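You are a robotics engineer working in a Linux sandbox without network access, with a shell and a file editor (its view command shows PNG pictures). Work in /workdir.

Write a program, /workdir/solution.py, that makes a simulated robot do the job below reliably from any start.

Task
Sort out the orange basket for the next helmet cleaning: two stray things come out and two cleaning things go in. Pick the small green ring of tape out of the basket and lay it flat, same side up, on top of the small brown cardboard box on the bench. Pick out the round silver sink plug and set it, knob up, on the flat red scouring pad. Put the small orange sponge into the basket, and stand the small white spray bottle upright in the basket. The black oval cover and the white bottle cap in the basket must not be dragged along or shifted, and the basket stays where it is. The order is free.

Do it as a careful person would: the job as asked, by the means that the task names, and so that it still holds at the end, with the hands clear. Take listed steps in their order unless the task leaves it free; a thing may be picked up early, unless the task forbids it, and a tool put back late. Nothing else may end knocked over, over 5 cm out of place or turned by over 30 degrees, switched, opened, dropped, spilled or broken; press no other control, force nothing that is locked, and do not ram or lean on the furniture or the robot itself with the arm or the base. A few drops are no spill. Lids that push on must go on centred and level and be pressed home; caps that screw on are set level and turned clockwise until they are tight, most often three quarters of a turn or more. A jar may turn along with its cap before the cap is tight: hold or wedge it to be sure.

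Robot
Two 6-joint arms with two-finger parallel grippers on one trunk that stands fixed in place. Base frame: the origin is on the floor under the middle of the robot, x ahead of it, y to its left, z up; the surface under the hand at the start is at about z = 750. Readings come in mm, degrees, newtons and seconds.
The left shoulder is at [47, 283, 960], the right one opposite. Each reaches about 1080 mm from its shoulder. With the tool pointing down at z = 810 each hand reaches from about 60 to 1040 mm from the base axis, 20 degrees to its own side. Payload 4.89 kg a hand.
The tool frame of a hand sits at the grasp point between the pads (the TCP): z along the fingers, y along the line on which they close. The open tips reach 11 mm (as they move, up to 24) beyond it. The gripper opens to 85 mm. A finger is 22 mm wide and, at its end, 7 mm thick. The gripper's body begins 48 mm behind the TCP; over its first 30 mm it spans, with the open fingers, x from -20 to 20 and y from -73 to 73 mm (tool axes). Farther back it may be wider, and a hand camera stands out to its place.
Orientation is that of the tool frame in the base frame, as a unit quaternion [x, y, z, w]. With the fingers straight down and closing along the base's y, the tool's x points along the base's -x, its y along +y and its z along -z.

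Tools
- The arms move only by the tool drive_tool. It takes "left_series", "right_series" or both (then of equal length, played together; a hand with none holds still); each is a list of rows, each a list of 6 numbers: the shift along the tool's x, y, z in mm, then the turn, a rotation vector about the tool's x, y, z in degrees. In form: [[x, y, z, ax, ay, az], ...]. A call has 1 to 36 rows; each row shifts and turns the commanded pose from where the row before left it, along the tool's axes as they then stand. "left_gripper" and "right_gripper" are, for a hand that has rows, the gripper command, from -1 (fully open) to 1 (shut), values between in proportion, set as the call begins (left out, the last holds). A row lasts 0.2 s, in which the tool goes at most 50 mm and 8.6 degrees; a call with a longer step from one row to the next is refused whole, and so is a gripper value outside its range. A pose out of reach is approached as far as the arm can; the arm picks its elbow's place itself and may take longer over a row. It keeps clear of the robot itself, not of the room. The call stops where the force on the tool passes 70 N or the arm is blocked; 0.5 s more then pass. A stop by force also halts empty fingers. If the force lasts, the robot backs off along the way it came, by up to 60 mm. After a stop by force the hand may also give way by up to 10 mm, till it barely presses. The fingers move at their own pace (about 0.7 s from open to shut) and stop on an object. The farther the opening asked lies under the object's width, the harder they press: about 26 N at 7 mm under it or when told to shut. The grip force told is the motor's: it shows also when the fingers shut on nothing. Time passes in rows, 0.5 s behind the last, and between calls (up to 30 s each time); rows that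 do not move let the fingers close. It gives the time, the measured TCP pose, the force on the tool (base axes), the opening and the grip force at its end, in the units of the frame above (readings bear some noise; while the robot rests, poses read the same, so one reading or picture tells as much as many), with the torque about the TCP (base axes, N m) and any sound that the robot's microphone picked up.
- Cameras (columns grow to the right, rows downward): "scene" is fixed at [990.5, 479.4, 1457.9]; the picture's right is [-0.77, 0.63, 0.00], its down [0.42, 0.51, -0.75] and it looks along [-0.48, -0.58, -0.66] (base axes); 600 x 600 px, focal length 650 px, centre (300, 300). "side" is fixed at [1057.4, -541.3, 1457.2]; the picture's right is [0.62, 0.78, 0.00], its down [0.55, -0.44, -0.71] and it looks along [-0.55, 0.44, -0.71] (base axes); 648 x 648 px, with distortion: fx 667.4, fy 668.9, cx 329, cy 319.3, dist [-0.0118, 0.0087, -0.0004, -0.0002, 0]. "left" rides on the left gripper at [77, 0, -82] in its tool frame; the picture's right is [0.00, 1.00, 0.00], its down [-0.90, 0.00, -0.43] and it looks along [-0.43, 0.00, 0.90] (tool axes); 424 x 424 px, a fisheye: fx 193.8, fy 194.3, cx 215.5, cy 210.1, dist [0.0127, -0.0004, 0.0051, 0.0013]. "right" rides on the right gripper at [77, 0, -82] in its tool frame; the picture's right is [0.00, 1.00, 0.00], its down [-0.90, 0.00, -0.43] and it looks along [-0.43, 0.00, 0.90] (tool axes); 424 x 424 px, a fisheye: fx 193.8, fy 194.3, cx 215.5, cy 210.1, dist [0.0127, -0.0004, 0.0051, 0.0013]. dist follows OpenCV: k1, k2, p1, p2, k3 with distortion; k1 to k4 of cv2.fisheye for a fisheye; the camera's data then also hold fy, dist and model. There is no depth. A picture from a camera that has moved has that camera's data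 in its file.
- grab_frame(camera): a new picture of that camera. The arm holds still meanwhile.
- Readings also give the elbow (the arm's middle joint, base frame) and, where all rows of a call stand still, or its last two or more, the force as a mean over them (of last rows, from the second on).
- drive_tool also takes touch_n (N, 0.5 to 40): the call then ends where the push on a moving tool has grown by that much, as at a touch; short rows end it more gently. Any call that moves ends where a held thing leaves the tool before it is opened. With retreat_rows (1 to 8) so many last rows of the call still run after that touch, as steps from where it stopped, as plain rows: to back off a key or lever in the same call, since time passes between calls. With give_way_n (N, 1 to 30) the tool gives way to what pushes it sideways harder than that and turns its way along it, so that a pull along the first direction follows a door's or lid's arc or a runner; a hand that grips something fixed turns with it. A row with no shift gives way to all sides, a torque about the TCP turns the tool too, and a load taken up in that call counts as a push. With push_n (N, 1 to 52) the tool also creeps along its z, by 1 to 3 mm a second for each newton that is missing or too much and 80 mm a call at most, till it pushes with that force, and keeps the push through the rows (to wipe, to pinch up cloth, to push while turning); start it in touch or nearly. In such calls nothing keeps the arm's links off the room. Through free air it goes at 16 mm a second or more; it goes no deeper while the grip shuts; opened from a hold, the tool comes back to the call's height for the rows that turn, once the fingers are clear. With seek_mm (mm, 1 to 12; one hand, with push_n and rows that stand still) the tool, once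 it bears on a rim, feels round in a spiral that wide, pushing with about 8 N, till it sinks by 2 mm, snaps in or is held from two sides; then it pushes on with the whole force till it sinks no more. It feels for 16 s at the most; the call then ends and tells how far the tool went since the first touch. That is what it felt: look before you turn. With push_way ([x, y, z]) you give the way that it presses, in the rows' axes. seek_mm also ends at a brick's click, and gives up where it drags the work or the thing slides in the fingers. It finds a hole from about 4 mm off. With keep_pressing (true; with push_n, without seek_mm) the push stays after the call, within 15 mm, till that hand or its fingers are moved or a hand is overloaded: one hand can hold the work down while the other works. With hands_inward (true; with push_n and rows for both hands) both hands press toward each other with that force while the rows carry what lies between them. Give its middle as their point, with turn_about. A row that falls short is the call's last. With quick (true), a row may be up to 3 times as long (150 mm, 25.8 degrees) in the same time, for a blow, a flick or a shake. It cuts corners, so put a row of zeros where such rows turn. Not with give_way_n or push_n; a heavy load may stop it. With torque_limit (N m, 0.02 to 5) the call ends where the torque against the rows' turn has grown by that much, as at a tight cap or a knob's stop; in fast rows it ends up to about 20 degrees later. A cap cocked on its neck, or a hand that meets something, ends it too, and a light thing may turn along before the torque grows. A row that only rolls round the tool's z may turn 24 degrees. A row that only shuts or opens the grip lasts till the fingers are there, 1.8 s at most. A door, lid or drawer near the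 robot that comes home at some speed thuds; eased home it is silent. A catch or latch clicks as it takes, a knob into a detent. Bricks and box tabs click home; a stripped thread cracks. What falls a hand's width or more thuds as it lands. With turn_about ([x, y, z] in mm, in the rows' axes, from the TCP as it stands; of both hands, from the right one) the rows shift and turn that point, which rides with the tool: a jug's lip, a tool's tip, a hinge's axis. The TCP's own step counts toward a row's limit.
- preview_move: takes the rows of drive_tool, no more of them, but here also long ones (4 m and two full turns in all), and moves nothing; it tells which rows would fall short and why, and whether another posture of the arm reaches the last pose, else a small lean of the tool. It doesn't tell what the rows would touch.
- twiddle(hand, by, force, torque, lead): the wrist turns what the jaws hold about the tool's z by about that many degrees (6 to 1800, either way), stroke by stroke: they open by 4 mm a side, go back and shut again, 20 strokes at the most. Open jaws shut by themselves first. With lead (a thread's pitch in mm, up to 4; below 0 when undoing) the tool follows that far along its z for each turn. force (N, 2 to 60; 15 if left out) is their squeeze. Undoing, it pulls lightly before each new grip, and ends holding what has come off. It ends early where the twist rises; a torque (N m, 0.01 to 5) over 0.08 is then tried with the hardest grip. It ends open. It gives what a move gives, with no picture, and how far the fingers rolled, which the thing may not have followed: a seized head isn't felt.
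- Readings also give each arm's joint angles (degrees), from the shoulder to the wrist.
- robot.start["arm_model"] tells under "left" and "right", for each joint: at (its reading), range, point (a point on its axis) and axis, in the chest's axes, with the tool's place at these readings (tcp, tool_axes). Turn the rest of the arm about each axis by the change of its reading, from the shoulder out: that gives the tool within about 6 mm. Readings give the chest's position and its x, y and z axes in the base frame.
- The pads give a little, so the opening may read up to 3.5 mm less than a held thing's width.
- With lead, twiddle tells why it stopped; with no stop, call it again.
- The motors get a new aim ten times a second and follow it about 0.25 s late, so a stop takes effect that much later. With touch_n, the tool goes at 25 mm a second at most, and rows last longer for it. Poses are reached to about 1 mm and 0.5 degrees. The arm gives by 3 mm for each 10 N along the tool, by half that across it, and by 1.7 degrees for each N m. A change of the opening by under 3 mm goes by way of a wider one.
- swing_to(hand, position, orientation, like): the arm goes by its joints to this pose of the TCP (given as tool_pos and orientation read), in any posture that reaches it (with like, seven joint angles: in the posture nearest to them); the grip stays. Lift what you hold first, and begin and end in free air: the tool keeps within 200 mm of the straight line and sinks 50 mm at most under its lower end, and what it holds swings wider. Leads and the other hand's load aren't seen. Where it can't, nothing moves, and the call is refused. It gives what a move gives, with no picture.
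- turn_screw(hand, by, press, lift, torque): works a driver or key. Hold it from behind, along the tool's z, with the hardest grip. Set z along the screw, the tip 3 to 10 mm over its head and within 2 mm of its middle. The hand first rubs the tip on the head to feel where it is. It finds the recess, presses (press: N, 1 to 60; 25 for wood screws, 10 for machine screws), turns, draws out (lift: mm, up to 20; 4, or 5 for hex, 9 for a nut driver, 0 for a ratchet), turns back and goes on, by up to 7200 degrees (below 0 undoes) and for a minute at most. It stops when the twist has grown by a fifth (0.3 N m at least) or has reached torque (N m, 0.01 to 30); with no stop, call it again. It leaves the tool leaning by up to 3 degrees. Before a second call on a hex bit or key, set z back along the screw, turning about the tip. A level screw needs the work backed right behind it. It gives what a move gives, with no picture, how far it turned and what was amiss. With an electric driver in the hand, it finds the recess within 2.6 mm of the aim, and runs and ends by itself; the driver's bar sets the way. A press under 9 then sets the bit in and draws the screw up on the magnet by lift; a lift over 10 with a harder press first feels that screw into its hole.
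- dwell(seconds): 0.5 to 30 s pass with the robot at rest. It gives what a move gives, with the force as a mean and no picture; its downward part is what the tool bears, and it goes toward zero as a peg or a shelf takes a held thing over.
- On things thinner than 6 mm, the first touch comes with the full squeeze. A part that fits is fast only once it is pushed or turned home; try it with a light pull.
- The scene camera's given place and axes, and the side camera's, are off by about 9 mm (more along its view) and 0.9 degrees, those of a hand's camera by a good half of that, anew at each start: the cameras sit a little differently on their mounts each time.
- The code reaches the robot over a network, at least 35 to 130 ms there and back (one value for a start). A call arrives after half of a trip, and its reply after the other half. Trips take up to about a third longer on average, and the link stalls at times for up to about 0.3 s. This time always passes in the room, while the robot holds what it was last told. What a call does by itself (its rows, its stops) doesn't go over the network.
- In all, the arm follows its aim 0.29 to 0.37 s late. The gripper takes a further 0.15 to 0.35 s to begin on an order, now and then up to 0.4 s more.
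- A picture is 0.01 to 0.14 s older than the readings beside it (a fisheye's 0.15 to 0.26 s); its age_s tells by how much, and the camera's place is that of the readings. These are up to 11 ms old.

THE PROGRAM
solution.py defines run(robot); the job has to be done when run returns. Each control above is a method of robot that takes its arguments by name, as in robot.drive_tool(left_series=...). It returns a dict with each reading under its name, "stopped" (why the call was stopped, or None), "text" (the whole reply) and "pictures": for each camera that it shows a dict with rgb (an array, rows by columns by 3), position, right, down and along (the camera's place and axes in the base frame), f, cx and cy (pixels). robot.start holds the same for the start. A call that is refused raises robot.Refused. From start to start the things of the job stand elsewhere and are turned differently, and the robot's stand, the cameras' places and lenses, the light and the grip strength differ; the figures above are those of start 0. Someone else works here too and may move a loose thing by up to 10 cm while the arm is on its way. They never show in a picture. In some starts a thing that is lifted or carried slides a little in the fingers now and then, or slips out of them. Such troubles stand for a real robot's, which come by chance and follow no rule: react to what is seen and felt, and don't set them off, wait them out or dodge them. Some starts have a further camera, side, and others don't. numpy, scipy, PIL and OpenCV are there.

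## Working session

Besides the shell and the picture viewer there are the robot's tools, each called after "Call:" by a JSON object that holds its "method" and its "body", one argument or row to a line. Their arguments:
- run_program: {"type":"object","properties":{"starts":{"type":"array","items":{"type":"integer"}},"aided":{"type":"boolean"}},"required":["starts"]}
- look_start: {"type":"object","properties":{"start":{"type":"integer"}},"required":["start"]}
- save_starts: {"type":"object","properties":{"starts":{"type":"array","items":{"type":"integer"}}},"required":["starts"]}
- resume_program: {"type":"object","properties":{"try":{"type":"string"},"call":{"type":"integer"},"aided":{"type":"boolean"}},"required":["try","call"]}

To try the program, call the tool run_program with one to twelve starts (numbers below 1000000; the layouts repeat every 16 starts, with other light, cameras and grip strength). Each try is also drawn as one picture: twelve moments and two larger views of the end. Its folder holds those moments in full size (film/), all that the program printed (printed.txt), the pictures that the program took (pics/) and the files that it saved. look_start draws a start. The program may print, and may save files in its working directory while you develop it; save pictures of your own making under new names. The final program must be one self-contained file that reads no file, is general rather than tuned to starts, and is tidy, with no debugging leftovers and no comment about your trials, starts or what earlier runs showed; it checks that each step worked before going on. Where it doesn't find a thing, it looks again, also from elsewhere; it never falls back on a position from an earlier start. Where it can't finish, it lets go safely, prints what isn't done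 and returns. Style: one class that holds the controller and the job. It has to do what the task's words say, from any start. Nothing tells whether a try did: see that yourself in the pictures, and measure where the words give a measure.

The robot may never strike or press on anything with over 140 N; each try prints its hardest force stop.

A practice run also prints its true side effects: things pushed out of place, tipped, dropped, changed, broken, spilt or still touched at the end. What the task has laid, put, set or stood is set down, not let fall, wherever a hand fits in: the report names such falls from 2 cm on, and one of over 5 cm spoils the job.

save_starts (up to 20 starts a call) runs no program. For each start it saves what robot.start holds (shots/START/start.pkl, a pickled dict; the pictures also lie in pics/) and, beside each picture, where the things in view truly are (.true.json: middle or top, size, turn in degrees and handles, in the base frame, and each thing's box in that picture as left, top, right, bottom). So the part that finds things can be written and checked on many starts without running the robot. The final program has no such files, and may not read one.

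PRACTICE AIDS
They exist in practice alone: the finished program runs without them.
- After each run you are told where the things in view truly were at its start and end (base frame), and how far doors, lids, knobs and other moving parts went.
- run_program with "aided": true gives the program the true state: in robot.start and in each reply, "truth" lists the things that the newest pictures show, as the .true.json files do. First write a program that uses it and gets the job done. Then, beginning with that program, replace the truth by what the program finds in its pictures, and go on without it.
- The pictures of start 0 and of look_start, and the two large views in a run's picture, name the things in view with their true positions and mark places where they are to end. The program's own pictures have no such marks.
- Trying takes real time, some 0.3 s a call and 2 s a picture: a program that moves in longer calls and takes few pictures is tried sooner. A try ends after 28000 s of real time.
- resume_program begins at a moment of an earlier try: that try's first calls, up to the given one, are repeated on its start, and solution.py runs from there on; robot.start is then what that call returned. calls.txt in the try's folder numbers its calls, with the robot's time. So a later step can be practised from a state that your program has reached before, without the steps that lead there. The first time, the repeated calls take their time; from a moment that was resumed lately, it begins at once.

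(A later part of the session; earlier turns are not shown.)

```bash
cd /workdir; mkdir -p dev out; cat > dev/truth.py <<'E'
import json,glob,pickle,numpy as np
def truth(s):
    T={}
    for f in glob.glob(f'/workdir/shots/{s}/pics/*.true.json'):
        for t in json.load(open(f))['things']: T[t['name']]=t
    return T
def start(s): return pickle.load(open(f'/workdir/shots/{s}/start.pkl','rb'))
E
cd dev; python3 -c "
from truth import *
for s in range(20):
    T=truth(s); S=start(s)
    print('--',s,list(S['pictures']),S['left_tool_pos'],S['right_tool_pos'],S['left_orientation'],S['chest position'],S['pictures']['scene']['position'])
    for n,t in sorted(T.items()):
        if n in('spray button','chin strap ring'):continue
        print('   ',n,t.get('centre',t.get('top')),t.get('size',t.get('corners')),t.get('yaw'),t.get('foot_top_z',''))
"
```

```text
-- 0 ['scene', 'right', 'left', 'side'] [592.8, 235.3, 1027.2] [568.8, -263.0, 1070.6] [0.0, 1.0, 0.0, 0.0] [-0.1, 0.2, 959.9] [ 990.5  479.4 1457.9]
    basket [611.0, 69.0, 754.0] [144.0, 228.0] 90.0 
    grey helmet [838.0, 428.0, 879.0] [256.0, 283.0, 259.0] 0.0 [750.0, 1009.0]
    grey helmet visor [838.0, 343.0, 860.0] None None 
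    insulating tape [581.0, 69.0, 763.0] [62.0, 62.0, 19.0] 0.0 [754.0, 773.0]
    orange applicator sponge [520.0, 300.0, 762.0] [[545.0, 312.0, 765.0], [501.0, 320.0, 765.0], [495.0, 288.0, 765.0], [539.0, 280.0, 765.0]] None 
    orange basket [611.0, 69.0, 815.0] [200.0, 298.0, 130.0] 90.0 [750.0, 880.0]
    pivot kit box [721.0, -378.0, 770.0] [60.0, 85.0, 40.0] 18.0 [750.0, 790.0]
    plug [696.0, 78.0, 767.0] [68.0, 68.0, 27.0] 0.0 [754.0, 781.0]
    scouring pad [514.0, -200.0, 755.0] [150.0, 100.0, 9.0] 31.0 [750.0, 759.0]
    small white spray bottle [412.0, 209.0, 816.0] [37.0, 37.0, 133.0] -175.0 [750.0, 883.0]
    spare pivot cover [513.0, 68.0, 758.0] [86.0, 41.0, 9.0] 91.0 [754.0, 763.0]
    yellow oil bottle cap [637.0, 84.0, 763.0] [28.0, 28.0, 18.0] 0.0 [754.0, 772.0]
-- 1 ['scene', 'right', 'left', 'side'] [554.6, 79.4, 1035.8] [547.2, -360.2, 1054.1] [0.0, 1.0, 0.0, 0.0] [-0.0, -0.1, 959.9] [1151.  -623.9 1899. ]
    basket [593.0, -107.0, 754.0] [144.0, 228.0] -72.0 
    grey helmet visor [888.0, 243.0, 860.0] None None 
    insulating tape [621.0, -98.0, 763.0] [62.0, 62.0, 19.0] -162.0 [754.0, 773.0]
    orange applicator sponge [570.0, 200.0, 762.0] [[595.0, 212.0, 765.0], [551.0, 220.0, 765.0], [545.0, 188.0, 765.0], [589.0, 180.0, 765.0]] None 
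    orange basket [593.0, -107.0, 815.0] [200.0, 298.0, 130.0] -72.0 [750.0, 880.0]
    pivot kit box [791.0, -386.0, 770.0] [60.0, 85.0, 40.0] 28.0 [750.0, 790.0]
    plug [515.0, -142.0, 767.0] [68.0, 68.0, 27.0] -162.0 [754.0, 781.0]
    scouring pad [524.0, -496.0, 755.0] [150.0, 100.0, 9.0] 86.0 [750.0, 759.0]
    small white spray bottle [866.0, 14.0, 816.0] [37.0, 37.0, 133.0] 33.0 [750.0, 883.0]
    spare pivot cover [686.0, -76.0, 758.0] [86.0, 41.0, 9.0] -71.0 [754.0, 763.0]
    yellow oil bottle cap [573.0, -129.0, 763.0] [28.0, 28.0, 18.0] -162.0 [754.0, 772.0]
-- 2 ['scene', 'right', 'left', 'side'] [593.3, 375.1, 1053.0] [657.5, -158.8, 1016.1] [0.0, 1.0, 0.0, 0.0] [0.0, 0.2, 959.8] [ 868.4  424.9 1577.5]
    basket [521.0, 101.0, 754.0] [144.0, 228.0] -90.0 
    grey helmet [788.0, 378.0, 879.0] [256.0, 283.0, 259.0] 0.0 [750.0, 1009.0]
    grey helmet visor [788.0, 293.0, 860.0] None None 
    insulating tape [551.0, 101.0, 763.0] [62.0, 62.0, 19.0] -180.0 [754.0, 773.0]
    orange applicator sponge [470.0, 250.0, 762.0] [[495.0, 262.0, 765.0], [451.0, 270.0, 765.0], [445.0, 238.0, 765.0], [489.0, 230.0, 765.0]] None 
    orange basket [521.0, 101.0, 815.0] [200.0, 298.0, 130.0] -90.0 [750.0, 880.0]
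    paper cup [814.0, -77.0, 778.0] [72.0, 70.0, 56.0] -90.0 [750.0, 806.0]
    pivot kit box [531.0, -197.0, 770.0] [60.0, 85.0, 40.0] 61.0 [750.0, 790.0]
    plug [436.0, 92.0, 767.0] [68.0, 68.0, 27.0] -180.0 [754.0, 781.0]
    scouring pad [471.0, -418.0, 754.0] [150.0, 100.0, 9.0] -128.0 [750.0, 759.0]
    small white spray bottle [585.0, 263.0, 816.0] [37.0, 37.0, 133.0] -180.0 [750.0, 883.0]
    spare pivot cover [619.0, 101.0, 758.0] [86.0, 41.0, 9.0] -89.0 [754.0, 763.0]
    white helmet visor [946.0, -86.0, 850.0] None None 
    yellow oil bottle cap [495.0, 86.0, 763.0] [28.0, 28.0, 18.0] -180.0 [754.0, 772.0]
    yellow polishing cloth [849.0, -217.0, 754.0] [[923.0, -262.0, 757.0], [905.0, -163.0, 758.0], [768.0, -175.0, 753.0], [777.0, -247.0, 756.0]] None 
-- 3 ['scene', 'right', 'left', 'side'] [677.8, 341.1, 1003.0] [587.1, -187.4, 999.8] [0.0, 1.0, 0.0, 0.0] [-0.0, -0.0, 960.1] [1137.2  148.4 1542.8]
    basket [618.0, 56.0, 754.0] [144.0, 228.0] 114.0 
    grey helmet [838.0, 429.0, 879.0] [256.0, 283.0, 259.0] 0.0 [750.0, 1009.0]
    grey helmet left vent slider [892.0, 531.0, 957.0] None None 
    grey helmet right vent slider [784.0, 531.0, 957.0] None None 
    grey helmet visor [838.0, 343.0, 860.0] None None 
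    insulating tape [591.0, 44.0, 763.0] [62.0, 62.0, 19.0] 24.0 [754.0, 773.0]
    orange applicator sponge [520.0, 300.0, 762.0] [[545.0, 312.0, 765.0], [501.0, 320.0, 765.0], [495.0, 288.0, 765.0], [539.0, 280.0, 765.0]] None 
    orange basket [618.0, 56.0, 815.0] [200.0, 298.0, 130.0] 114.0 [750.0, 880.0]
    pivot kit box [741.0, -258.0, 770.0] [60.0, 85.0, 40.0] -153.0 [750.0, 790.0]
    plug [692.0, 98.0, 767.0] [68.0, 68.0, 27.0] 24.0 [754.0, 781.0]
    scouring pad [583.0, -195.0, 755.0] [150.0, 100.0, 9.0] 170.0 [750.0, 759.0]
    small white spray bottle [444.0, 301.0, 816.0] [37.0, 37.0, 133.0] 153.0 [750.0, 883.0]
    spare pivot cover [528.0, 17.0, 758.0] [86.0, 41.0, 9.0] 115.0 [754.0, 763.0]
    yellow oil bottle cap [636.0, 80.0, 763.0] [28.0, 28.0, 18.0] 24.0 [754.0, 772.0]
-- 4 ['scene', 'right', 'left', 'side'] [626.7, 278.4, 993.2] [575.9, -203.5, 975.4] [0.0, 1.0, 0.0, 0.0] [0.1, -0.2, 960.0] [1124.5  247.7 1493.7]
    basket [515.0, 74.0, 754.0] [144.0, 228.0] 177.0 
    grey helmet [838.0, 429.0, 879.0] [256.0, 283.0, 259.0] 0.0 [750.0, 1009.0]
    grey helmet left vent slider [892.0, 531.0, 957.0] None None 
    grey helmet right vent slider [784.0, 531.0, 957.0] None None 
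    grey helmet visor [838.0, 343.0, 860.0] None None 
    insulating tape [513.0, 44.0, 763.0] [62.0, 62.0, 19.0] 87.0 [754.0, 773.0]
    orange applicator sponge [520.0, 300.0, 762.0] [[545.0, 312.0, 765.0], [501.0, 320.0, 765.0], [495.0, 288.0, 765.0], [539.0, 280.0, 765.0]] None 
    orange basket [515.0, 74.0, 815.0] [200.0, 298.0, 130.0] 177.0 [750.0, 880.0]
    pivot kit box [767.0, -356.0, 770.0] [60.0, 85.0, 40.0] -111.0 [750.0, 790.0]
    plug [511.0, 159.0, 767.0] [68.0, 68.0, 27.0] 87.0 [754.0, 781.0]
    scouring pad [569.0, -411.0, 755.0] [150.0, 100.0, 9.0] -178.0 [750.0, 759.0]
    small white spray bottle [753.0, 94.0, 816.0] [37.0, 37.0, 133.0] 88.0 [750.0, 883.0]
    spare pivot cover [510.0, -24.0, 758.0] [86.0, 41.0, 9.0] 178.0 [754.0, 763.0]
    yellow oil bottle cap [501.0, 101.0, 763.0] [28.0, 28.0, 18.0] 87.0 [754.0, 772.0]
-- 5 ['scene', 'right', 'left', 'side'] [703.1, 349.3, 1019.6] [659.5, -275.9, 1041.0] [0.0, 1.0, 0.0, 0.0] [0.1, 0.2, 960.0] [1115.   185.4 1478.2]
    basket [565.0, 48.0, 754.0] [144.0, 228.0] 59.0 
    grey buffing cloth [867.0, -354.0, 759.0] [[916.0, -472.0, 762.0], [944.0, -237.0, 767.0], [779.0, -255.0, 763.0], [836.0, -479.0, 759.0]] None 
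    grey helmet [788.0, 428.0, 879.0] [256.0, 283.0, 259.0] 0.0 [750.0, 1009.0]
    grey helmet right vent slider [734.0, 531.0, 957.0] None None 
    grey helmet visor [788.0, 343.0, 860.0] None None 
    insulating tape [539.0, 63.0, 763.0] [62.0, 62.0, 19.0] -31.0 [754.0, 773.0]
    orange applicator sponge [470.0, 300.0, 762.0] [[495.0, 312.0, 765.0], [451.0, 320.0, 765.0], [445.0, 288.0, 765.0], [489.0, 280.0, 765.0]] None 
    pivot kit box [612.0, -251.0, 770.0] [60.0, 85.0, 40.0] 39.0 [750.0, 790.0]
    plug [642.0, 12.0, 767.0] [68.0, 68.0, 27.0] -31.0 [754.0, 781.0]
    scouring pad [409.0, -295.0, 755.0] [150.0, 100.0, 9.0] 39.0 [750.0, 759.0]
    small white spray bottle [651.0, 245.0, 816.0] [37.0, 37.0, 133.0] -88.0 [750.0, 883.0]
    spare pivot cover [481.0, 98.0, 758.0] [86.0, 41.0, 9.0] 60.0 [754.0, 763.0]
    yellow oil bottle cap [595.0, 47.0, 763.0] [28.0, 28.0, 18.0] -31.0 [754.0, 772.0]
    yellow polishing cloth [849.0, -167.0, 754.0] [[923.0, -212.0, 757.0], [905.0, -113.0, 758.0], [768.0, -125.0, 753.0], [777.0, -197.0, 756.0]] None 
-- 6 ['scene', 'right', 'left', 'side'] [541.6, 144.1, 1023.4] [669.1, -437.2, 986.5] [0.0, 1.0, 0.0, 0.0] [-0.1, -0.2, 960.0] [ 998.8 -559.4 1468.4]
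    basket [552.0, -106.0, 754.0] [144.0, 228.0] 113.0 
    grey buffing cloth [867.0, -404.0, 759.0] [[916.0, -522.0, 762.0], [944.0, -286.0, 767.0], [779.0, -304.0, 763.0], [836.0, -529.0, 759.0]] None 
    grey helmet [788.0, 379.0, 879.0] [256.0, 283.0, 259.0] 0.0 [750.0, 1009.0]
    grey helmet right vent slider [734.0, 481.0, 957.0] None None 
    grey helmet visor [788.0, 293.0, 860.0] None None 
    insulating tape [524.0, -118.0, 763.0] [62.0, 62.0, 19.0] 23.0 [754.0, 773.0]
    orange applicator sponge [470.0, 250.0, 762.0] [[495.0, 262.0, 765.0], [451.0, 270.0, 765.0], [445.0, 238.0, 765.0], [489.0, 230.0, 765.0]] None 
    orange basket [552.0, -106.0, 815.0] [200.0, 298.0, 130.0] 113.0 [750.0, 880.0]
    pivot kit box [692.0, -355.0, 770.0] [60.0, 85.0, 40.0] 165.0 [750.0, 790.0]
    plug [627.0, -65.0, 767.0] [68.0, 68.0, 27.0] 23.0 [754.0, 781.0]
    scouring pad [554.0, -405.0, 755.0] [150.0, 100.0, 9.0] 100.0 [750.0, 759.0]
    small white spray bottle [704.0, 93.0, 816.0] [37.0, 37.0, 133.0] -144.0 [750.0, 883.0]
    spare pivot cover [462.0, -144.0, 758.0] [86.0, 41.0, 9.0] 114.0 [754.0, 763.0]
    yellow oil bottle cap [570.0, -82.0, 763.0] [28.0, 28.0, 18.0] 23.0 [754.0, 772.0]
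    yellow polishing cloth [849.0, -217.0, 754.0] [[923.0, -262.0, 757.0], [905.0, -163.0, 758.0], [768.0, -175.0, 753.0], [777.0, -247.0, 756.0]] None 
-- 7 ['scene', 'right', 'left', 'side'] [605.9, 347.1, 991.8] [635.0, -236.1, 991.3] [0.0, 1.0, 0.0, 0.0] [-0.0, 0.1, 959.9] [ 206.3  448.  1615.2]
    basket [605.0, 73.0, 754.0] [144.0, 228.0] -70.0 
    grey buffing cloth [917.0, -354.0, 759.0] [[966.0, -472.0, 762.0], [994.0, -237.0, 767.0], [829.0, -255.0, 763.0], [886.0, -479.0, 759.0]] None 
    grey helmet [838.0, 428.0, 879.0] [256.0, 283.0, 259.0] 0.0 [750.0, 1009.0]
    grey helmet visor [838.0, 343.0, 860.0] None None 
    insulating tape [633.0, 83.0, 763.0] [62.0, 62.0, 19.0] -160.0 [754.0, 773.0]
    orange applicator sponge [520.0, 300.0, 762.0] [[545.0, 312.0, 765.0], [501.0, 320.0, 765.0], [495.0, 288.0, 765.0], [539.0, 280.0, 765.0]] None 
    orange basket [605.0, 73.0, 815.0] [200.0, 298.0, 130.0] -70.0 [750.0, 880.0]
    paper cup [864.0, -27.0, 778.0] [72.0, 70.0, 56.0] -90.0 [750.0, 806.0]
    pivot kit box [707.0, -248.0, 770.0] [60.0, 85.0, 40.0] 137.0 [750.0, 790.0]
    plug [528.0, 36.0, 767.0] [68.0, 68.0, 27.0] -160.0 [754.0, 781.0]
    scouring pad [513.0, -237.0, 755.0] [150.0, 100.0, 9.0] -2.0 [750.0, 759.0]
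    small white spray bottle [647.0, 254.0, 816.0] [37.0, 37.0, 133.0] 1.0 [750.0, 883.0]
    spare pivot cover [697.0, 106.0, 758.0] [86.0, 41.0, 9.0] -69.0 [754.0, 763.0]
    yellow oil bottle cap [586.0, 50.0, 763.0] [28.0, 28.0, 18.0] -160.0 [754.0, 772.0]
    yellow polishing cloth [899.0, -167.0, 754.0] [[973.0, -212.0, 757.0], [955.0, -113.0, 758.0], [818.0, -125.0, 753.0], [827.0, -197.0, 756.0]] None 
-- 8 ['scene', 'right', 'left', 'side'] [542.0, 294.4, 1043.2] [532.6, -174.6, 1000.0] [0.0, 1.0, 0.0, 0.0] [-0.1, -0.1, 960.0] [1008.4  903.7 1655.9]
    basket [631.0, 42.0, 754.0] [144.0, 228.0] 127.0 
    grey helmet [838.0, 378.0, 879.0] [256.0, 283.0, 259.0] 0.0 [750.0, 1009.0]
    grey helmet left vent slider [892.0, 481.0, 957.0] None None 
    grey helmet right vent slider [784.0, 481.0, 957.0] None None 
    grey helmet visor [838.0, 293.0, 860.0] None None 
    insulating tape [607.0, 24.0, 763.0] [62.0, 62.0, 19.0] 37.0 [754.0, 773.0]
    orange applicator sponge [520.0, 250.0, 762.0] [[545.0, 262.0, 765.0], [501.0, 270.0, 765.0], [495.0, 238.0, 765.0], [539.0, 230.0, 765.0]] None 
    orange basket [631.0, 42.0, 815.0] [200.0, 298.0, 130.0] 127.0 [750.0, 880.0]
    paper cup [864.0, -77.0, 778.0] [72.0, 70.0, 56.0] -90.0 [750.0, 806.0]
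    pivot kit box [759.0, -304.0, 770.0] [60.0, 85.0, 40.0] 120.0 [750.0, 790.0]
    plug [694.0, 99.0, 767.0] [68.0, 68.0, 27.0] 37.0 [754.0, 781.0]
    scouring pad [576.0, -367.0, 755.0] [150.0, 100.0, 9.0] 46.0 [750.0, 759.0]
    small white spray bottle [672.0, 388.0, 816.0] [37.0, 37.0, 133.0] 171.0 [750.0, 883.0]
    spare pivot cover [552.0, -16.0, 758.0] [86.0, 41.0, 9.0] 127.0 [754.0, 763.0]
    yellow oil bottle cap [643.0, 69.0, 763.0] [28.0, 28.0, 18.0] 37.0 [754.0, 772.0]
-- 9 ['scene', 'right', 'left', 'side'] [555.8, 71.6, 1067.7] [583.1, -437.6, 1013.2] [0.0, 1.0, 0.0, 0.0] [-0.0, 0.1, 960.0] [ 929.1  445.9 1425.1]
    basket [530.0, -140.0, 754.0] [144.0, 228.0] 5.0 
    grey buffing cloth [917.0, -404.0, 759.0] [[966.0, -522.0, 762.0], [994.0, -286.0, 767.0], [829.0, -304.0, 763.0], [886.0, -529.0, 759.0]] None 
    grey helmet visor [838.0, 293.0, 860.0] None None 
    insulating tape [527.0, -110.0, 763.0] [62.0, 62.0, 19.0] -85.0 [754.0, 773.0]
    orange applicator sponge [520.0, 250.0, 762.0] [[545.0, 262.0, 765.0], [501.0, 270.0, 765.0], [495.0, 238.0, 765.0], [539.0, 230.0, 765.0]] None 
    orange basket [530.0, -140.0, 815.0] [200.0, 298.0, 130.0] 5.0 [750.0, 880.0]
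    pivot kit box [753.0, -207.0, 770.0] [60.0, 85.0, 40.0] -114.0 [750.0, 790.0]
    plug [546.0, -224.0, 767.0] [68.0, 68.0, 27.0] -85.0 [754.0, 781.0]
    scouring pad [562.0, -429.0, 755.0] [150.0, 100.0, 9.0] 168.0 [750.0, 759.0]
    small white spray bottle [559.0, 149.0, 816.0] [37.0, 37.0, 133.0] 52.0 [750.0, 883.0]
    spare pivot cover [522.0, -42.0, 758.0] [86.0, 41.0, 9.0] 6.0 [754.0, 763.0]
    yellow oil bottle cap [547.0, -165.0, 763.0] [28.0, 28.0, 18.0] -85.0 [754.0, 772.0]
-- 10 ['scene', 'right', 'left', 'side'] [639.3, 225.4, 993.7] [657.2, -430.3, 1004.0] [0.0, 1.0, 0.0, 0.0] [-0.0, -0.1, 959.8] [1167.   281.6 1472.3]
    basket [644.0, -46.0, 754.0] [144.0, 228.0] 73.0 
    grey buffing cloth [967.0, -454.0, 759.0] [[1016.0, -572.0, 762.0], [1044.0, -336.0, 767.0], [879.0, -354.0, 763.0], [936.0, -579.0, 759.0]] None 
    grey helmet [888.0, 329.0, 879.0] [256.0, 283.0, 259.0] 0.0 [750.0, 1009.0]
    grey helmet visor [888.0, 243.0, 860.0] None None 
    insulating tape [615.0, -37.0, 763.0] [62.0, 62.0, 19.0] -17.0 [754.0, 773.0]
    orange applicator sponge [570.0, 200.0, 762.0] [[595.0, 212.0, 765.0], [551.0, 220.0, 765.0], [545.0, 188.0, 765.0], [589.0, 180.0, 765.0]] None 
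    orange basket [644.0, -46.0, 815.0] [200.0, 298.0, 130.0] 73.0 [750.0, 880.0]
    pivot kit box [719.0, -455.0, 770.0] [60.0, 85.0, 40.0] 174.0 [750.0, 790.0]
    plug [728.0, -63.0, 767.0] [68.0, 68.0, 27.0] -17.0 [754.0, 781.0]
    scouring pad [558.0, -484.0, 755.0] [150.0, 100.0, 9.0] 152.0 [750.0, 759.0]
    small white spray bottle [545.0, 299.0, 816.0] [37.0, 37.0, 133.0] -55.0 [750.0, 883.0]
    spare pivot cover [550.0, -17.0, 758.0] [86.0, 41.0, 9.0] 74.0 [754.0, 763.0]
    yellow oil bottle cap [673.0, -39.0, 763.0] [28.0, 28.0, 18.0] -17.0 [754.0, 772.0]
    yellow polishing cloth [949.0, -267.0, 754.0] [[1023.0, -312.0, 757.0], [1005.0, -213.0, 758.0], [868.0, -225.0, 753.0], [877.0, -297.0, 756.0]] None 
-- 11 ['scene', 'right', 'left', 'side'] [632.9, 141.2, 1001.2] [561.3, -298.7, 1081.2] [0.0, 1.0, 0.0, 0.0] [-0.0, -0.1, 960.0] [ 996.2  251.4 1634.8]
    basket [566.0, -119.0, 754.0] [144.0, 228.0] -102.0 
    grey helmet [838.0, 378.0, 879.0] [256.0, 283.0, 259.0] 0.0 [750.0, 1009.0]
    grey helmet right vent slider [784.0, 481.0, 957.0] None None 
    grey helmet visor [838.0, 293.0, 860.0] None None 
    insulating tape [595.0, -125.0, 763.0] [62.0, 62.0, 19.0] 168.0 [754.0, 773.0]
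    orange applicator sponge [520.0, 250.0, 762.0] [[545.0, 262.0, 765.0], [501.0, 270.0, 765.0], [495.0, 238.0, 765.0], [539.0, 230.0, 765.0]] None 
    orange basket [566.0, -119.0, 815.0] [200.0, 298.0, 130.0] -102.0 [750.0, 880.0]
    paper cup [864.0, -77.0, 778.0] [72.0, 70.0, 56.0] -90.0 [750.0, 806.0]
    pivot kit box [646.0, -440.0, 770.0] [60.0, 85.0, 40.0] -80.0 [750.0, 790.0]
    plug [481.0, -110.0, 767.0] [68.0, 68.0, 27.0] 168.0 [754.0, 781.0]
    scouring pad [445.0, -372.0, 754.0] [150.0, 100.0, 9.0] 105.0 [750.0, 759.0]
    small white spray bottle [497.0, 350.0, 816.0] [37.0, 37.0, 133.0] 32.0 [750.0, 883.0]
    spare pivot cover [662.0, -139.0, 758.0] [86.0, 41.0, 9.0] -101.0 [754.0, 763.0]
    yellow oil bottle cap [537.0, -129.0, 763.0] [28.0, 28.0, 18.0] 168.0 [754.0, 772.0]
-- 12 ['scene', 'right', 'left', 'side'] [642.4, 187.8, 1053.0] [692.0, -383.6, 1035.0] [0.0, 1.0, 0.0, 0.0] [0.2, -0.0, 960.0] [ 964.1  327.5 1706.1]
    basket [558.0, -173.0, 754.0] [144.0, 228.0] 127.0 
    grey buffing cloth [867.0, -404.0, 759.0] [[916.0, -522.0, 762.0], [944.0, -287.0, 767.0], [779.0, -305.0, 763.0], [836.0, -529.0, 759.0]] None 
    grey helmet [788.0, 378.0, 879.0] [256.0, 283.0, 259.0] 0.0 [750.0, 1009.0]
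    grey helmet right vent slider [734.0, 481.0, 957.0] None None 
    grey helmet visor [788.0, 293.0, 860.0] None None 
    insulating tape [534.0, -191.0, 763.0] [62.0, 62.0, 19.0] 37.0 [754.0, 773.0]
    orange applicator sponge [470.0, 250.0, 762.0] [[495.0, 262.0, 765.0], [451.0, 270.0, 765.0], [445.0, 238.0, 765.0], [489.0, 230.0, 765.0]] None 
    orange basket [558.0, -173.0, 815.0] [200.0, 298.0, 130.0] 127.0 [750.0, 880.0]
    pivot kit box [714.0, -403.0, 770.0] [60.0, 85.0, 40.0] 117.0 [750.0, 790.0]
    plug [621.0, -115.0, 767.0] [68.0, 68.0, 27.0] 37.0 [754.0, 781.0]
    scouring pad [511.0, -412.0, 755.0] [150.0, 100.0, 9.0] -3.0 [750.0, 759.0]
    small white spray bottle [594.0, 424.0, 816.0] [37.0, 37.0, 133.0] 130.0 [750.0, 883.0]
    spare pivot cover [480.0, -232.0, 758.0] [86.0, 41.0, 9.0] 128.0 [754.0, 763.0]
    yellow oil bottle cap [570.0, -146.0, 763.0] [28.0, 28.0, 18.0] 37.0 [754.0, 772.0]
    yellow polishing cloth [849.0, -217.0, 754.0] [[923.0, -262.0, 757.0], [905.0, -163.0, 758.0], [768.0, -175.0, 753.0], [777.0, -247.0, 756.0]] None 
-- 13 ['scene', 'right', 'left', 'side'] [550.9, 103.5, 993.8] [616.2, -489.2, 1010.9] [0.0, 1.0, 0.0, 0.0] [0.1, 0.0, 960.0] [ 901.6 -473.5 1613.8]
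    basket [542.0, -185.0, 754.0] [144.0, 228.0] 92.0 
    grey buffing cloth [917.0, -404.0, 759.0] [[966.0, -522.0, 762.0], [994.0, -287.0, 767.0], [829.0, -305.0, 763.0], [886.0, -529.0, 759.0]] None 
    grey helmet [838.0, 378.0, 879.0] [256.0, 283.0, 259.0] 0.0 [750.0, 1009.0]
    grey helmet right vent slider [784.0, 481.0, 957.0] None None 
    grey helmet visor [838.0, 293.0, 860.0] None None 
    insulating tape [512.0, -186.0, 763.0] [62.0, 62.0, 19.0] 2.0 [754.0, 773.0]
    orange applicator sponge [520.0, 250.0, 762.0] [[545.0, 262.0, 765.0], [501.0, 270.0, 765.0], [495.0, 238.0, 765.0], [539.0, 230.0, 765.0]] None 
    orange basket [542.0, -185.0, 815.0] [200.0, 298.0, 130.0] 92.0 [750.0, 880.0]
    paper cup [864.0, -77.0, 778.0] [72.0, 70.0, 56.0] -90.0 [750.0, 806.0]
    pivot kit box [767.0, -338.0, 770.0] [60.0, 85.0, 40.0] -164.0 [750.0, 790.0]
    plug [627.0, -174.0, 767.0] [68.0, 68.0, 27.0] 2.0 [754.0, 781.0]
    scouring pad [537.0, -413.0, 755.0] [150.0, 100.0, 9.0] -31.0 [750.0, 759.0]
    small white spray bottle [745.0, 12.0, 816.0] [37.0, 37.0, 133.0] -74.0 [750.0, 883.0]
    spare pivot cover [444.0, -188.0, 758.0] [86.0, 41.0, 9.0] 93.0 [754.0, 763.0]
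    yellow oil bottle cap [567.0, -169.0, 763.0] [28.0, 28.0, 18.0] 2.0 [754.0, 772.0]
-- 14 ['scene', 'right', 'left', 'side'] [637.2, 234.9, 1061.7] [667.4, -328.9, 1026.3] [0.0, 1.0, 0.0, 0.0] [-0.1, -0.0, 960.1] [ 199.9  372.1 1606.1]
    basket [520.0, -21.0, 754.0] [144.0, 228.0] 105.0 
    grey buffing cloth [917.0, -404.0, 759.0] [[966.0, -522.0, 762.0], [994.0, -287.0, 767.0], [829.0, -305.0, 763.0], [886.0, -529.0, 759.0]] None 
    grey helmet [838.0, 378.0, 879.0] [256.0, 283.0, 259.0] 0.0 [750.0, 1009.0]
    grey helmet right vent slider [784.0, 481.0, 957.0] None None 
    grey helmet visor [838.0, 293.0, 860.0] None None 
    insulating tape [491.0, -29.0, 763.0] [62.0, 62.0, 19.0] 15.0 [754.0, 773.0]
    orange applicator sponge [520.0, 250.0, 762.0] [[545.0, 262.0, 765.0], [501.0, 270.0, 765.0], [495.0, 238.0, 765.0], [539.0, 230.0, 765.0]] None 
    orange basket [520.0, -21.0, 815.0] [200.0, 298.0, 130.0] 105.0 [750.0, 880.0]
    pivot kit box [667.0, -349.0, 770.0] [60.0, 85.0, 40.0] 150.0 [750.0, 790.0]
    plug [600.0, 10.0, 767.0] [68.0, 68.0, 27.0] 15.0 [754.0, 781.0]
    scouring pad [492.0, -265.0, 755.0] [150.0, 100.0, 9.0] -156.0 [750.0, 759.0]
    small white spray bottle [430.0, 193.0, 816.0] [37.0, 37.0, 133.0] -111.0 [750.0, 883.0]
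    spare pivot cover [426.0, -47.0, 758.0] [86.0, 41.0, 9.0] 106.0 [754.0, 763.0]
    yellow oil bottle cap [541.0, 0.0, 763.0] [28.0, 28.0, 18.0] 15.0 [754.0, 772.0]
    yellow polishing cloth [899.0, -217.0, 754.0] [[973.0, -262.0, 757.0], [955.0, -163.0, 758.0], [818.0, -175.0, 753.0], [827.0, -247.0, 756.0]] None 
-- 15 ['scene', 'right', 'left', 'side'] [536.1, 164.0, 1072.6] [679.4, -410.6, 1006.8] [0.0, 1.0, 0.0, 0.0] [-0.0, -0.1, 960.1] [ 894.  -403.6 1644.5]
    basket [637.0, -8.0, 754.0] [144.0, 228.0] 22.0 
    grey buffing cloth [917.0, -404.0, 759.0] [[966.0, -522.0, 762.0], [994.0, -287.0, 767.0], [829.0, -305.0, 763.0], [886.0, -529.0, 759.0]] None 
    grey helmet [838.0, 378.0, 879.0] [256.0, 283.0, 259.0] 0.0 [750.0, 1009.0]
    grey helmet visor [838.0, 293.0, 860.0] None None 
    insulating tape [626.0, 20.0, 763.0] [62.0, 62.0, 19.0] -68.0 [754.0, 773.0]
    orange applicator sponge [520.0, 250.0, 762.0] [[545.0, 262.0, 765.0], [501.0, 270.0, 765.0], [495.0, 238.0, 765.0], [539.0, 230.0, 765.0]] None 
    orange basket [637.0, -8.0, 815.0] [200.0, 298.0, 130.0] 22.0 [750.0, 880.0]
    paper cup [864.0, -77.0, 778.0] [72.0, 70.0, 56.0] -90.0 [750.0, 806.0]
    pivot kit box [682.0, -372.0, 770.0] [60.0, 85.0, 40.0] 129.0 [750.0, 790.0]
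    plug [677.0, -84.0, 767.0] [68.0, 68.0, 27.0] -68.0 [754.0, 781.0]
    scouring pad [497.0, -305.0, 755.0] [150.0, 100.0, 9.0] -129.0 [750.0, 759.0]
    small white spray bottle [626.0, 279.0, 816.0] [37.0, 37.0, 133.0] -53.0 [750.0, 883.0]
    spare pivot cover [600.0, 83.0, 758.0] [86.0, 41.0, 9.0] 23.0 [754.0, 763.0]
    yellow oil bottle cap [661.0, -27.0, 763.0] [28.0, 28.0, 18.0] -68.0 [754.0, 772.0]
    yellow polishing cloth [899.0, -217.0, 754.0] [[973.0, -262.0, 757.0], [955.0, -163.0, 758.0], [818.0, -175.0, 753.0], [827.0, -247.0, 756.0]] None 
-- 16 ['scene', 'right', 'left', 'side'] [520.2, 209.0, 1038.8] [683.4, -328.7, 1004.9] [0.0, 1.0, 0.0, 0.0] [0.2, -0.1, 960.2] [1067.6  293.1 1535. ]
    basket [611.0, 69.0, 754.0] [144.0, 228.0] 90.0 
    grey buffing cloth [917.0, -354.0, 759.0] [[966.0, -472.0, 762.0], [994.0, -237.0, 767.0], [829.0, -255.0, 763.0], [886.0, -479.0, 759.0]] None 
    grey helmet [838.0, 428.0, 879.0] [256.0, 283.0, 259.0] 0.0 [750.0, 1009.0]
    grey helmet visor [838.0, 343.0, 860.0] None None 
    insulating tape [581.0, 69.0, 763.0] [62.0, 62.0, 19.0] 0.0 [754.0, 773.0]
    orange applicator sponge [520.0, 300.0, 762.0] [[545.0, 312.0, 765.0], [501.0, 320.0, 765.0], [495.0, 288.0, 765.0], [539.0, 280.0, 765.0]] None 
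    orange basket [611.0, 69.0, 815.0] [200.0, 298.0, 130.0] 90.0 [750.0, 880.0]
    paper cup [864.0, -27.0, 778.0] [72.0, 70.0, 56.0] -90.0 [750.0, 806.0]
    pivot kit box [721.0, -378.0, 770.0] [60.0, 85.0, 40.0] 18.0 [750.0, 790.0]
    plug [696.0, 78.0, 767.0] [68.0, 68.0, 27.0] 0.0 [754.0, 781.0]
    scouring pad [514.0, -200.0, 755.0] [150.0, 100.0, 9.0] 31.0 [750.0, 759.0]
    small white spray bottle [412.0, 209.0, 816.0] [37.0, 37.0, 133.0] -175.0 [750.0, 883.0]
    spare pivot cover [513.0, 68.0, 758.0] [86.0, 41.0, 9.0] 91.0 [754.0, 763.0]
    yellow oil bottle cap [637.0, 84.0, 763.0] [28.0, 28.0, 18.0] 0.0 [754.0, 772.0]
    yellow polishing cloth [899.0, -167.0, 754.0] [[973.0, -212.0, 757.0], [955.0, -113.0, 758.0], [818.0, -125.0, 753.0], [827.0, -197.0, 756.0]] None 
-- 17 ['scene', 'right', 'left', 'side'] [596.3, 57.5, 1015.1] [541.4, -425.7, 979.0] [0.0, 1.0, 0.0, 0.0] [0.1, -0.2, 960.0] [1093.9 -673.8 1906.8]
    basket [593.0, -107.0, 754.0] [144.0, 228.0] -72.0 
    grey helmet [888.0, 328.0, 879.0] [256.0, 283.0, 259.0] 0.0 [750.0, 1009.0]
    grey helmet right vent slider [834.0, 431.0, 957.0] None None 
    grey helmet visor [888.0, 243.0, 860.0] None None 
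    insulating tape [621.0, -98.0, 763.0] [62.0, 62.0, 19.0] -162.0 [754.0, 773.0]
    orange applicator sponge [570.0, 200.0, 762.0] [[595.0, 212.0, 765.0], [551.0, 220.0, 765.0], [545.0, 188.0, 765.0], [589.0, 180.0, 765.0]] None 
    orange basket [593.0, -107.0, 815.0] [200.0, 298.0, 130.0] -72.0 [750.0, 880.0]
    paper cup [914.0, -127.0, 778.0] [72.0, 70.0, 56.0] -90.0 [750.0, 806.0]
    pivot kit box [791.0, -386.0, 770.0] [60.0, 85.0, 40.0] 28.0 [750.0, 790.0]
    plug [515.0, -142.0, 767.0] [68.0, 68.0, 27.0] -162.0 [754.0, 781.0]
    scouring pad [524.0, -496.0, 755.0] [150.0, 100.0, 9.0] 86.0 [750.0, 759.0]
    small white spray bottle [866.0, 14.0, 816.0] [37.0, 37.0, 133.0] 33.0 [750.0, 883.0]
    spare pivot cover [686.0, -76.0, 758.0] [86.0, 41.0, 9.0] -71.0 [754.0, 763.0]
    yellow oil bottle cap [573.0, -130.0, 763.0] [28.0, 28.0, 18.0] -162.0 [754.0, 772.0]
-- 18 ['scene', 'right', 'left', 'side'] [574.3, 328.9, 989.5] [638.5, -284.8, 977.1] [0.0, 1.0, 0.0, 0.0] [0.1, 0.0, 960.1] [ 136.4  393.4 1630.1]
    basket [521.0, 101.0, 754.0] [144.0, 228.0] -90.0 
    grey buffing cloth [867.0, -404.0, 759.0] [[916.0, -522.0, 762.0], [944.0, -287.0, 767.0], [779.0, -305.0, 763.0], [836.0, -529.0, 759.0]] None 
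    grey helmet [788.0, 378.0, 879.0] [256.0, 283.0, 259.0] 0.0 [750.0, 1009.0]
    grey helmet visor [788.0, 293.0, 860.0] None None 
    insulating tape [551.0, 101.0, 763.0] [62.0, 62.0, 19.0] -180.0 [754.0, 773.0]
    orange applicator sponge [470.0, 250.0, 762.0] [[495.0, 262.0, 765.0], [451.0, 270.0, 765.0], [445.0, 238.0, 765.0], [489.0, 230.0, 765.0]] None 
    orange basket [521.0, 101.0, 815.0] [200.0, 298.0, 130.0] -90.0 [750.0, 880.0]
    paper cup [814.0, -77.0, 778.0] [72.0, 70.0, 56.0] -90.0 [750.0, 806.0]
    pivot kit box [531.0, -197.0, 770.0] [60.0, 85.0, 40.0] 61.0 [750.0, 790.0]
    plug [436.0, 92.0, 767.0] [68.0, 68.0, 27.0] -180.0 [754.0, 781.0]
    scouring pad [471.0, -418.0, 754.0] [150.0, 100.0, 9.0] -128.0 [750.0, 759.0]
    small white spray bottle [585.0, 263.0, 816.0] [37.0, 37.0, 133.0] -180.0 [750.0, 883.0]
    spare pivot cover [619.0, 101.0, 758.0] [86.0, 41.0, 9.0] -89.0 [754.0, 763.0]
    yellow oil bottle cap [495.0, 86.0, 763.0] [28.0, 28.0, 18.0] -180.0 [754.0, 772.0]
    yellow polishing cloth [849.0, -217.0, 754.0] [[923.0, -262.0, 757.0], [905.0, -163.0, 758.0], [768.0, -175.0, 753.0], [777.0, -247.0, 756.0]] None 
-- 19 ['scene', 'right', 'left', 'side'] [594.8, 300.7, 1028.0] [686.4, -185.0, 975.8] [0.0, 1.0, 0.0, 0.0] [0.1, -0.1, 959.9] [1018.2  364.8 1545.5]
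    basket [618.0, 56.0, 754.0] [144.0, 228.0] 114.0 
    grey helmet [838.0, 428.0, 879.0] [256.0, 283.0, 259.0] 0.0 [750.0, 1009.0]
    grey helmet right vent slider [784.0, 531.0, 957.0] None None 
    grey helmet visor [838.0, 343.0, 860.0] None None 
    insulating tape [591.0, 44.0, 763.0] [62.0, 62.0, 19.0] 24.0 [754.0, 773.0]
    orange applicator sponge [520.0, 300.0, 762.0] [[545.0, 312.0, 765.0], [501.0, 320.0, 765.0], [495.0, 288.0, 765.0], [539.0, 280.0, 765.0]] None 
    orange basket [618.0, 56.0, 815.0] [200.0, 298.0, 130.0] 114.0 [750.0, 880.0]
    paper cup [864.0, -27.0, 778.0] [72.0, 70.0, 56.0] -90.0 [750.0, 806.0]
    pivot kit box [741.0, -258.0, 770.0] [60.0, 85.0, 40.0] -153.0 [750.0, 790.0]
    plug [692.0, 98.0, 767.0] [68.0, 68.0, 27.0] 24.0 [754.0, 781.0]
    scouring pad [583.0, -195.0, 755.0] [150.0, 100.0, 9.0] 170.0 [750.0, 759.0]
    small white spray bottle [444.0, 301.0, 816.0] [37.0, 37.0, 133.0] 153.0 [750.0, 883.0]
    spare pivot cover [528.0, 16.0, 758.0] [86.0, 41.0, 9.0] 115.0 [754.0, 763.0]
    yellow oil bottle cap [636.0, 80.0, 763.0] [28.0, 28.0, 18.0] 24.0 [754.0, 772.0]
    yellow polishing cloth [899.0, -167.0, 754.0] [[973.0, -212.0, 757.0], [955.0, -113.0, 758.0], [818.0, -125.0, 753.0], [827.0, -197.0, 756.0]] None 
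```

```bash
cd /workdir/dev; python3 -c "
from truth import *
import cv2
for cam,n in (('scene',500),('left',424),('right',424)):
  for k in range(2):
    ims=[]
    for s in range(k*8,k*8+8):
        im=cv2.resize(start(s)['pictures'][cam]['rgb'][:,:,::-1],(n,n),interpolation=cv2.INTER_AREA).copy()
        cv2.putText(im,str(s),(5,25),0,0.9,(0,255,255),2); ims.append(im)
    cv2.imwrite(f'../out/m_{cam}{k}.png',np.vstack([np.hstack(ims[:4]),np.hstack(ims[4:])]))
"
```

```text
(no output)
```

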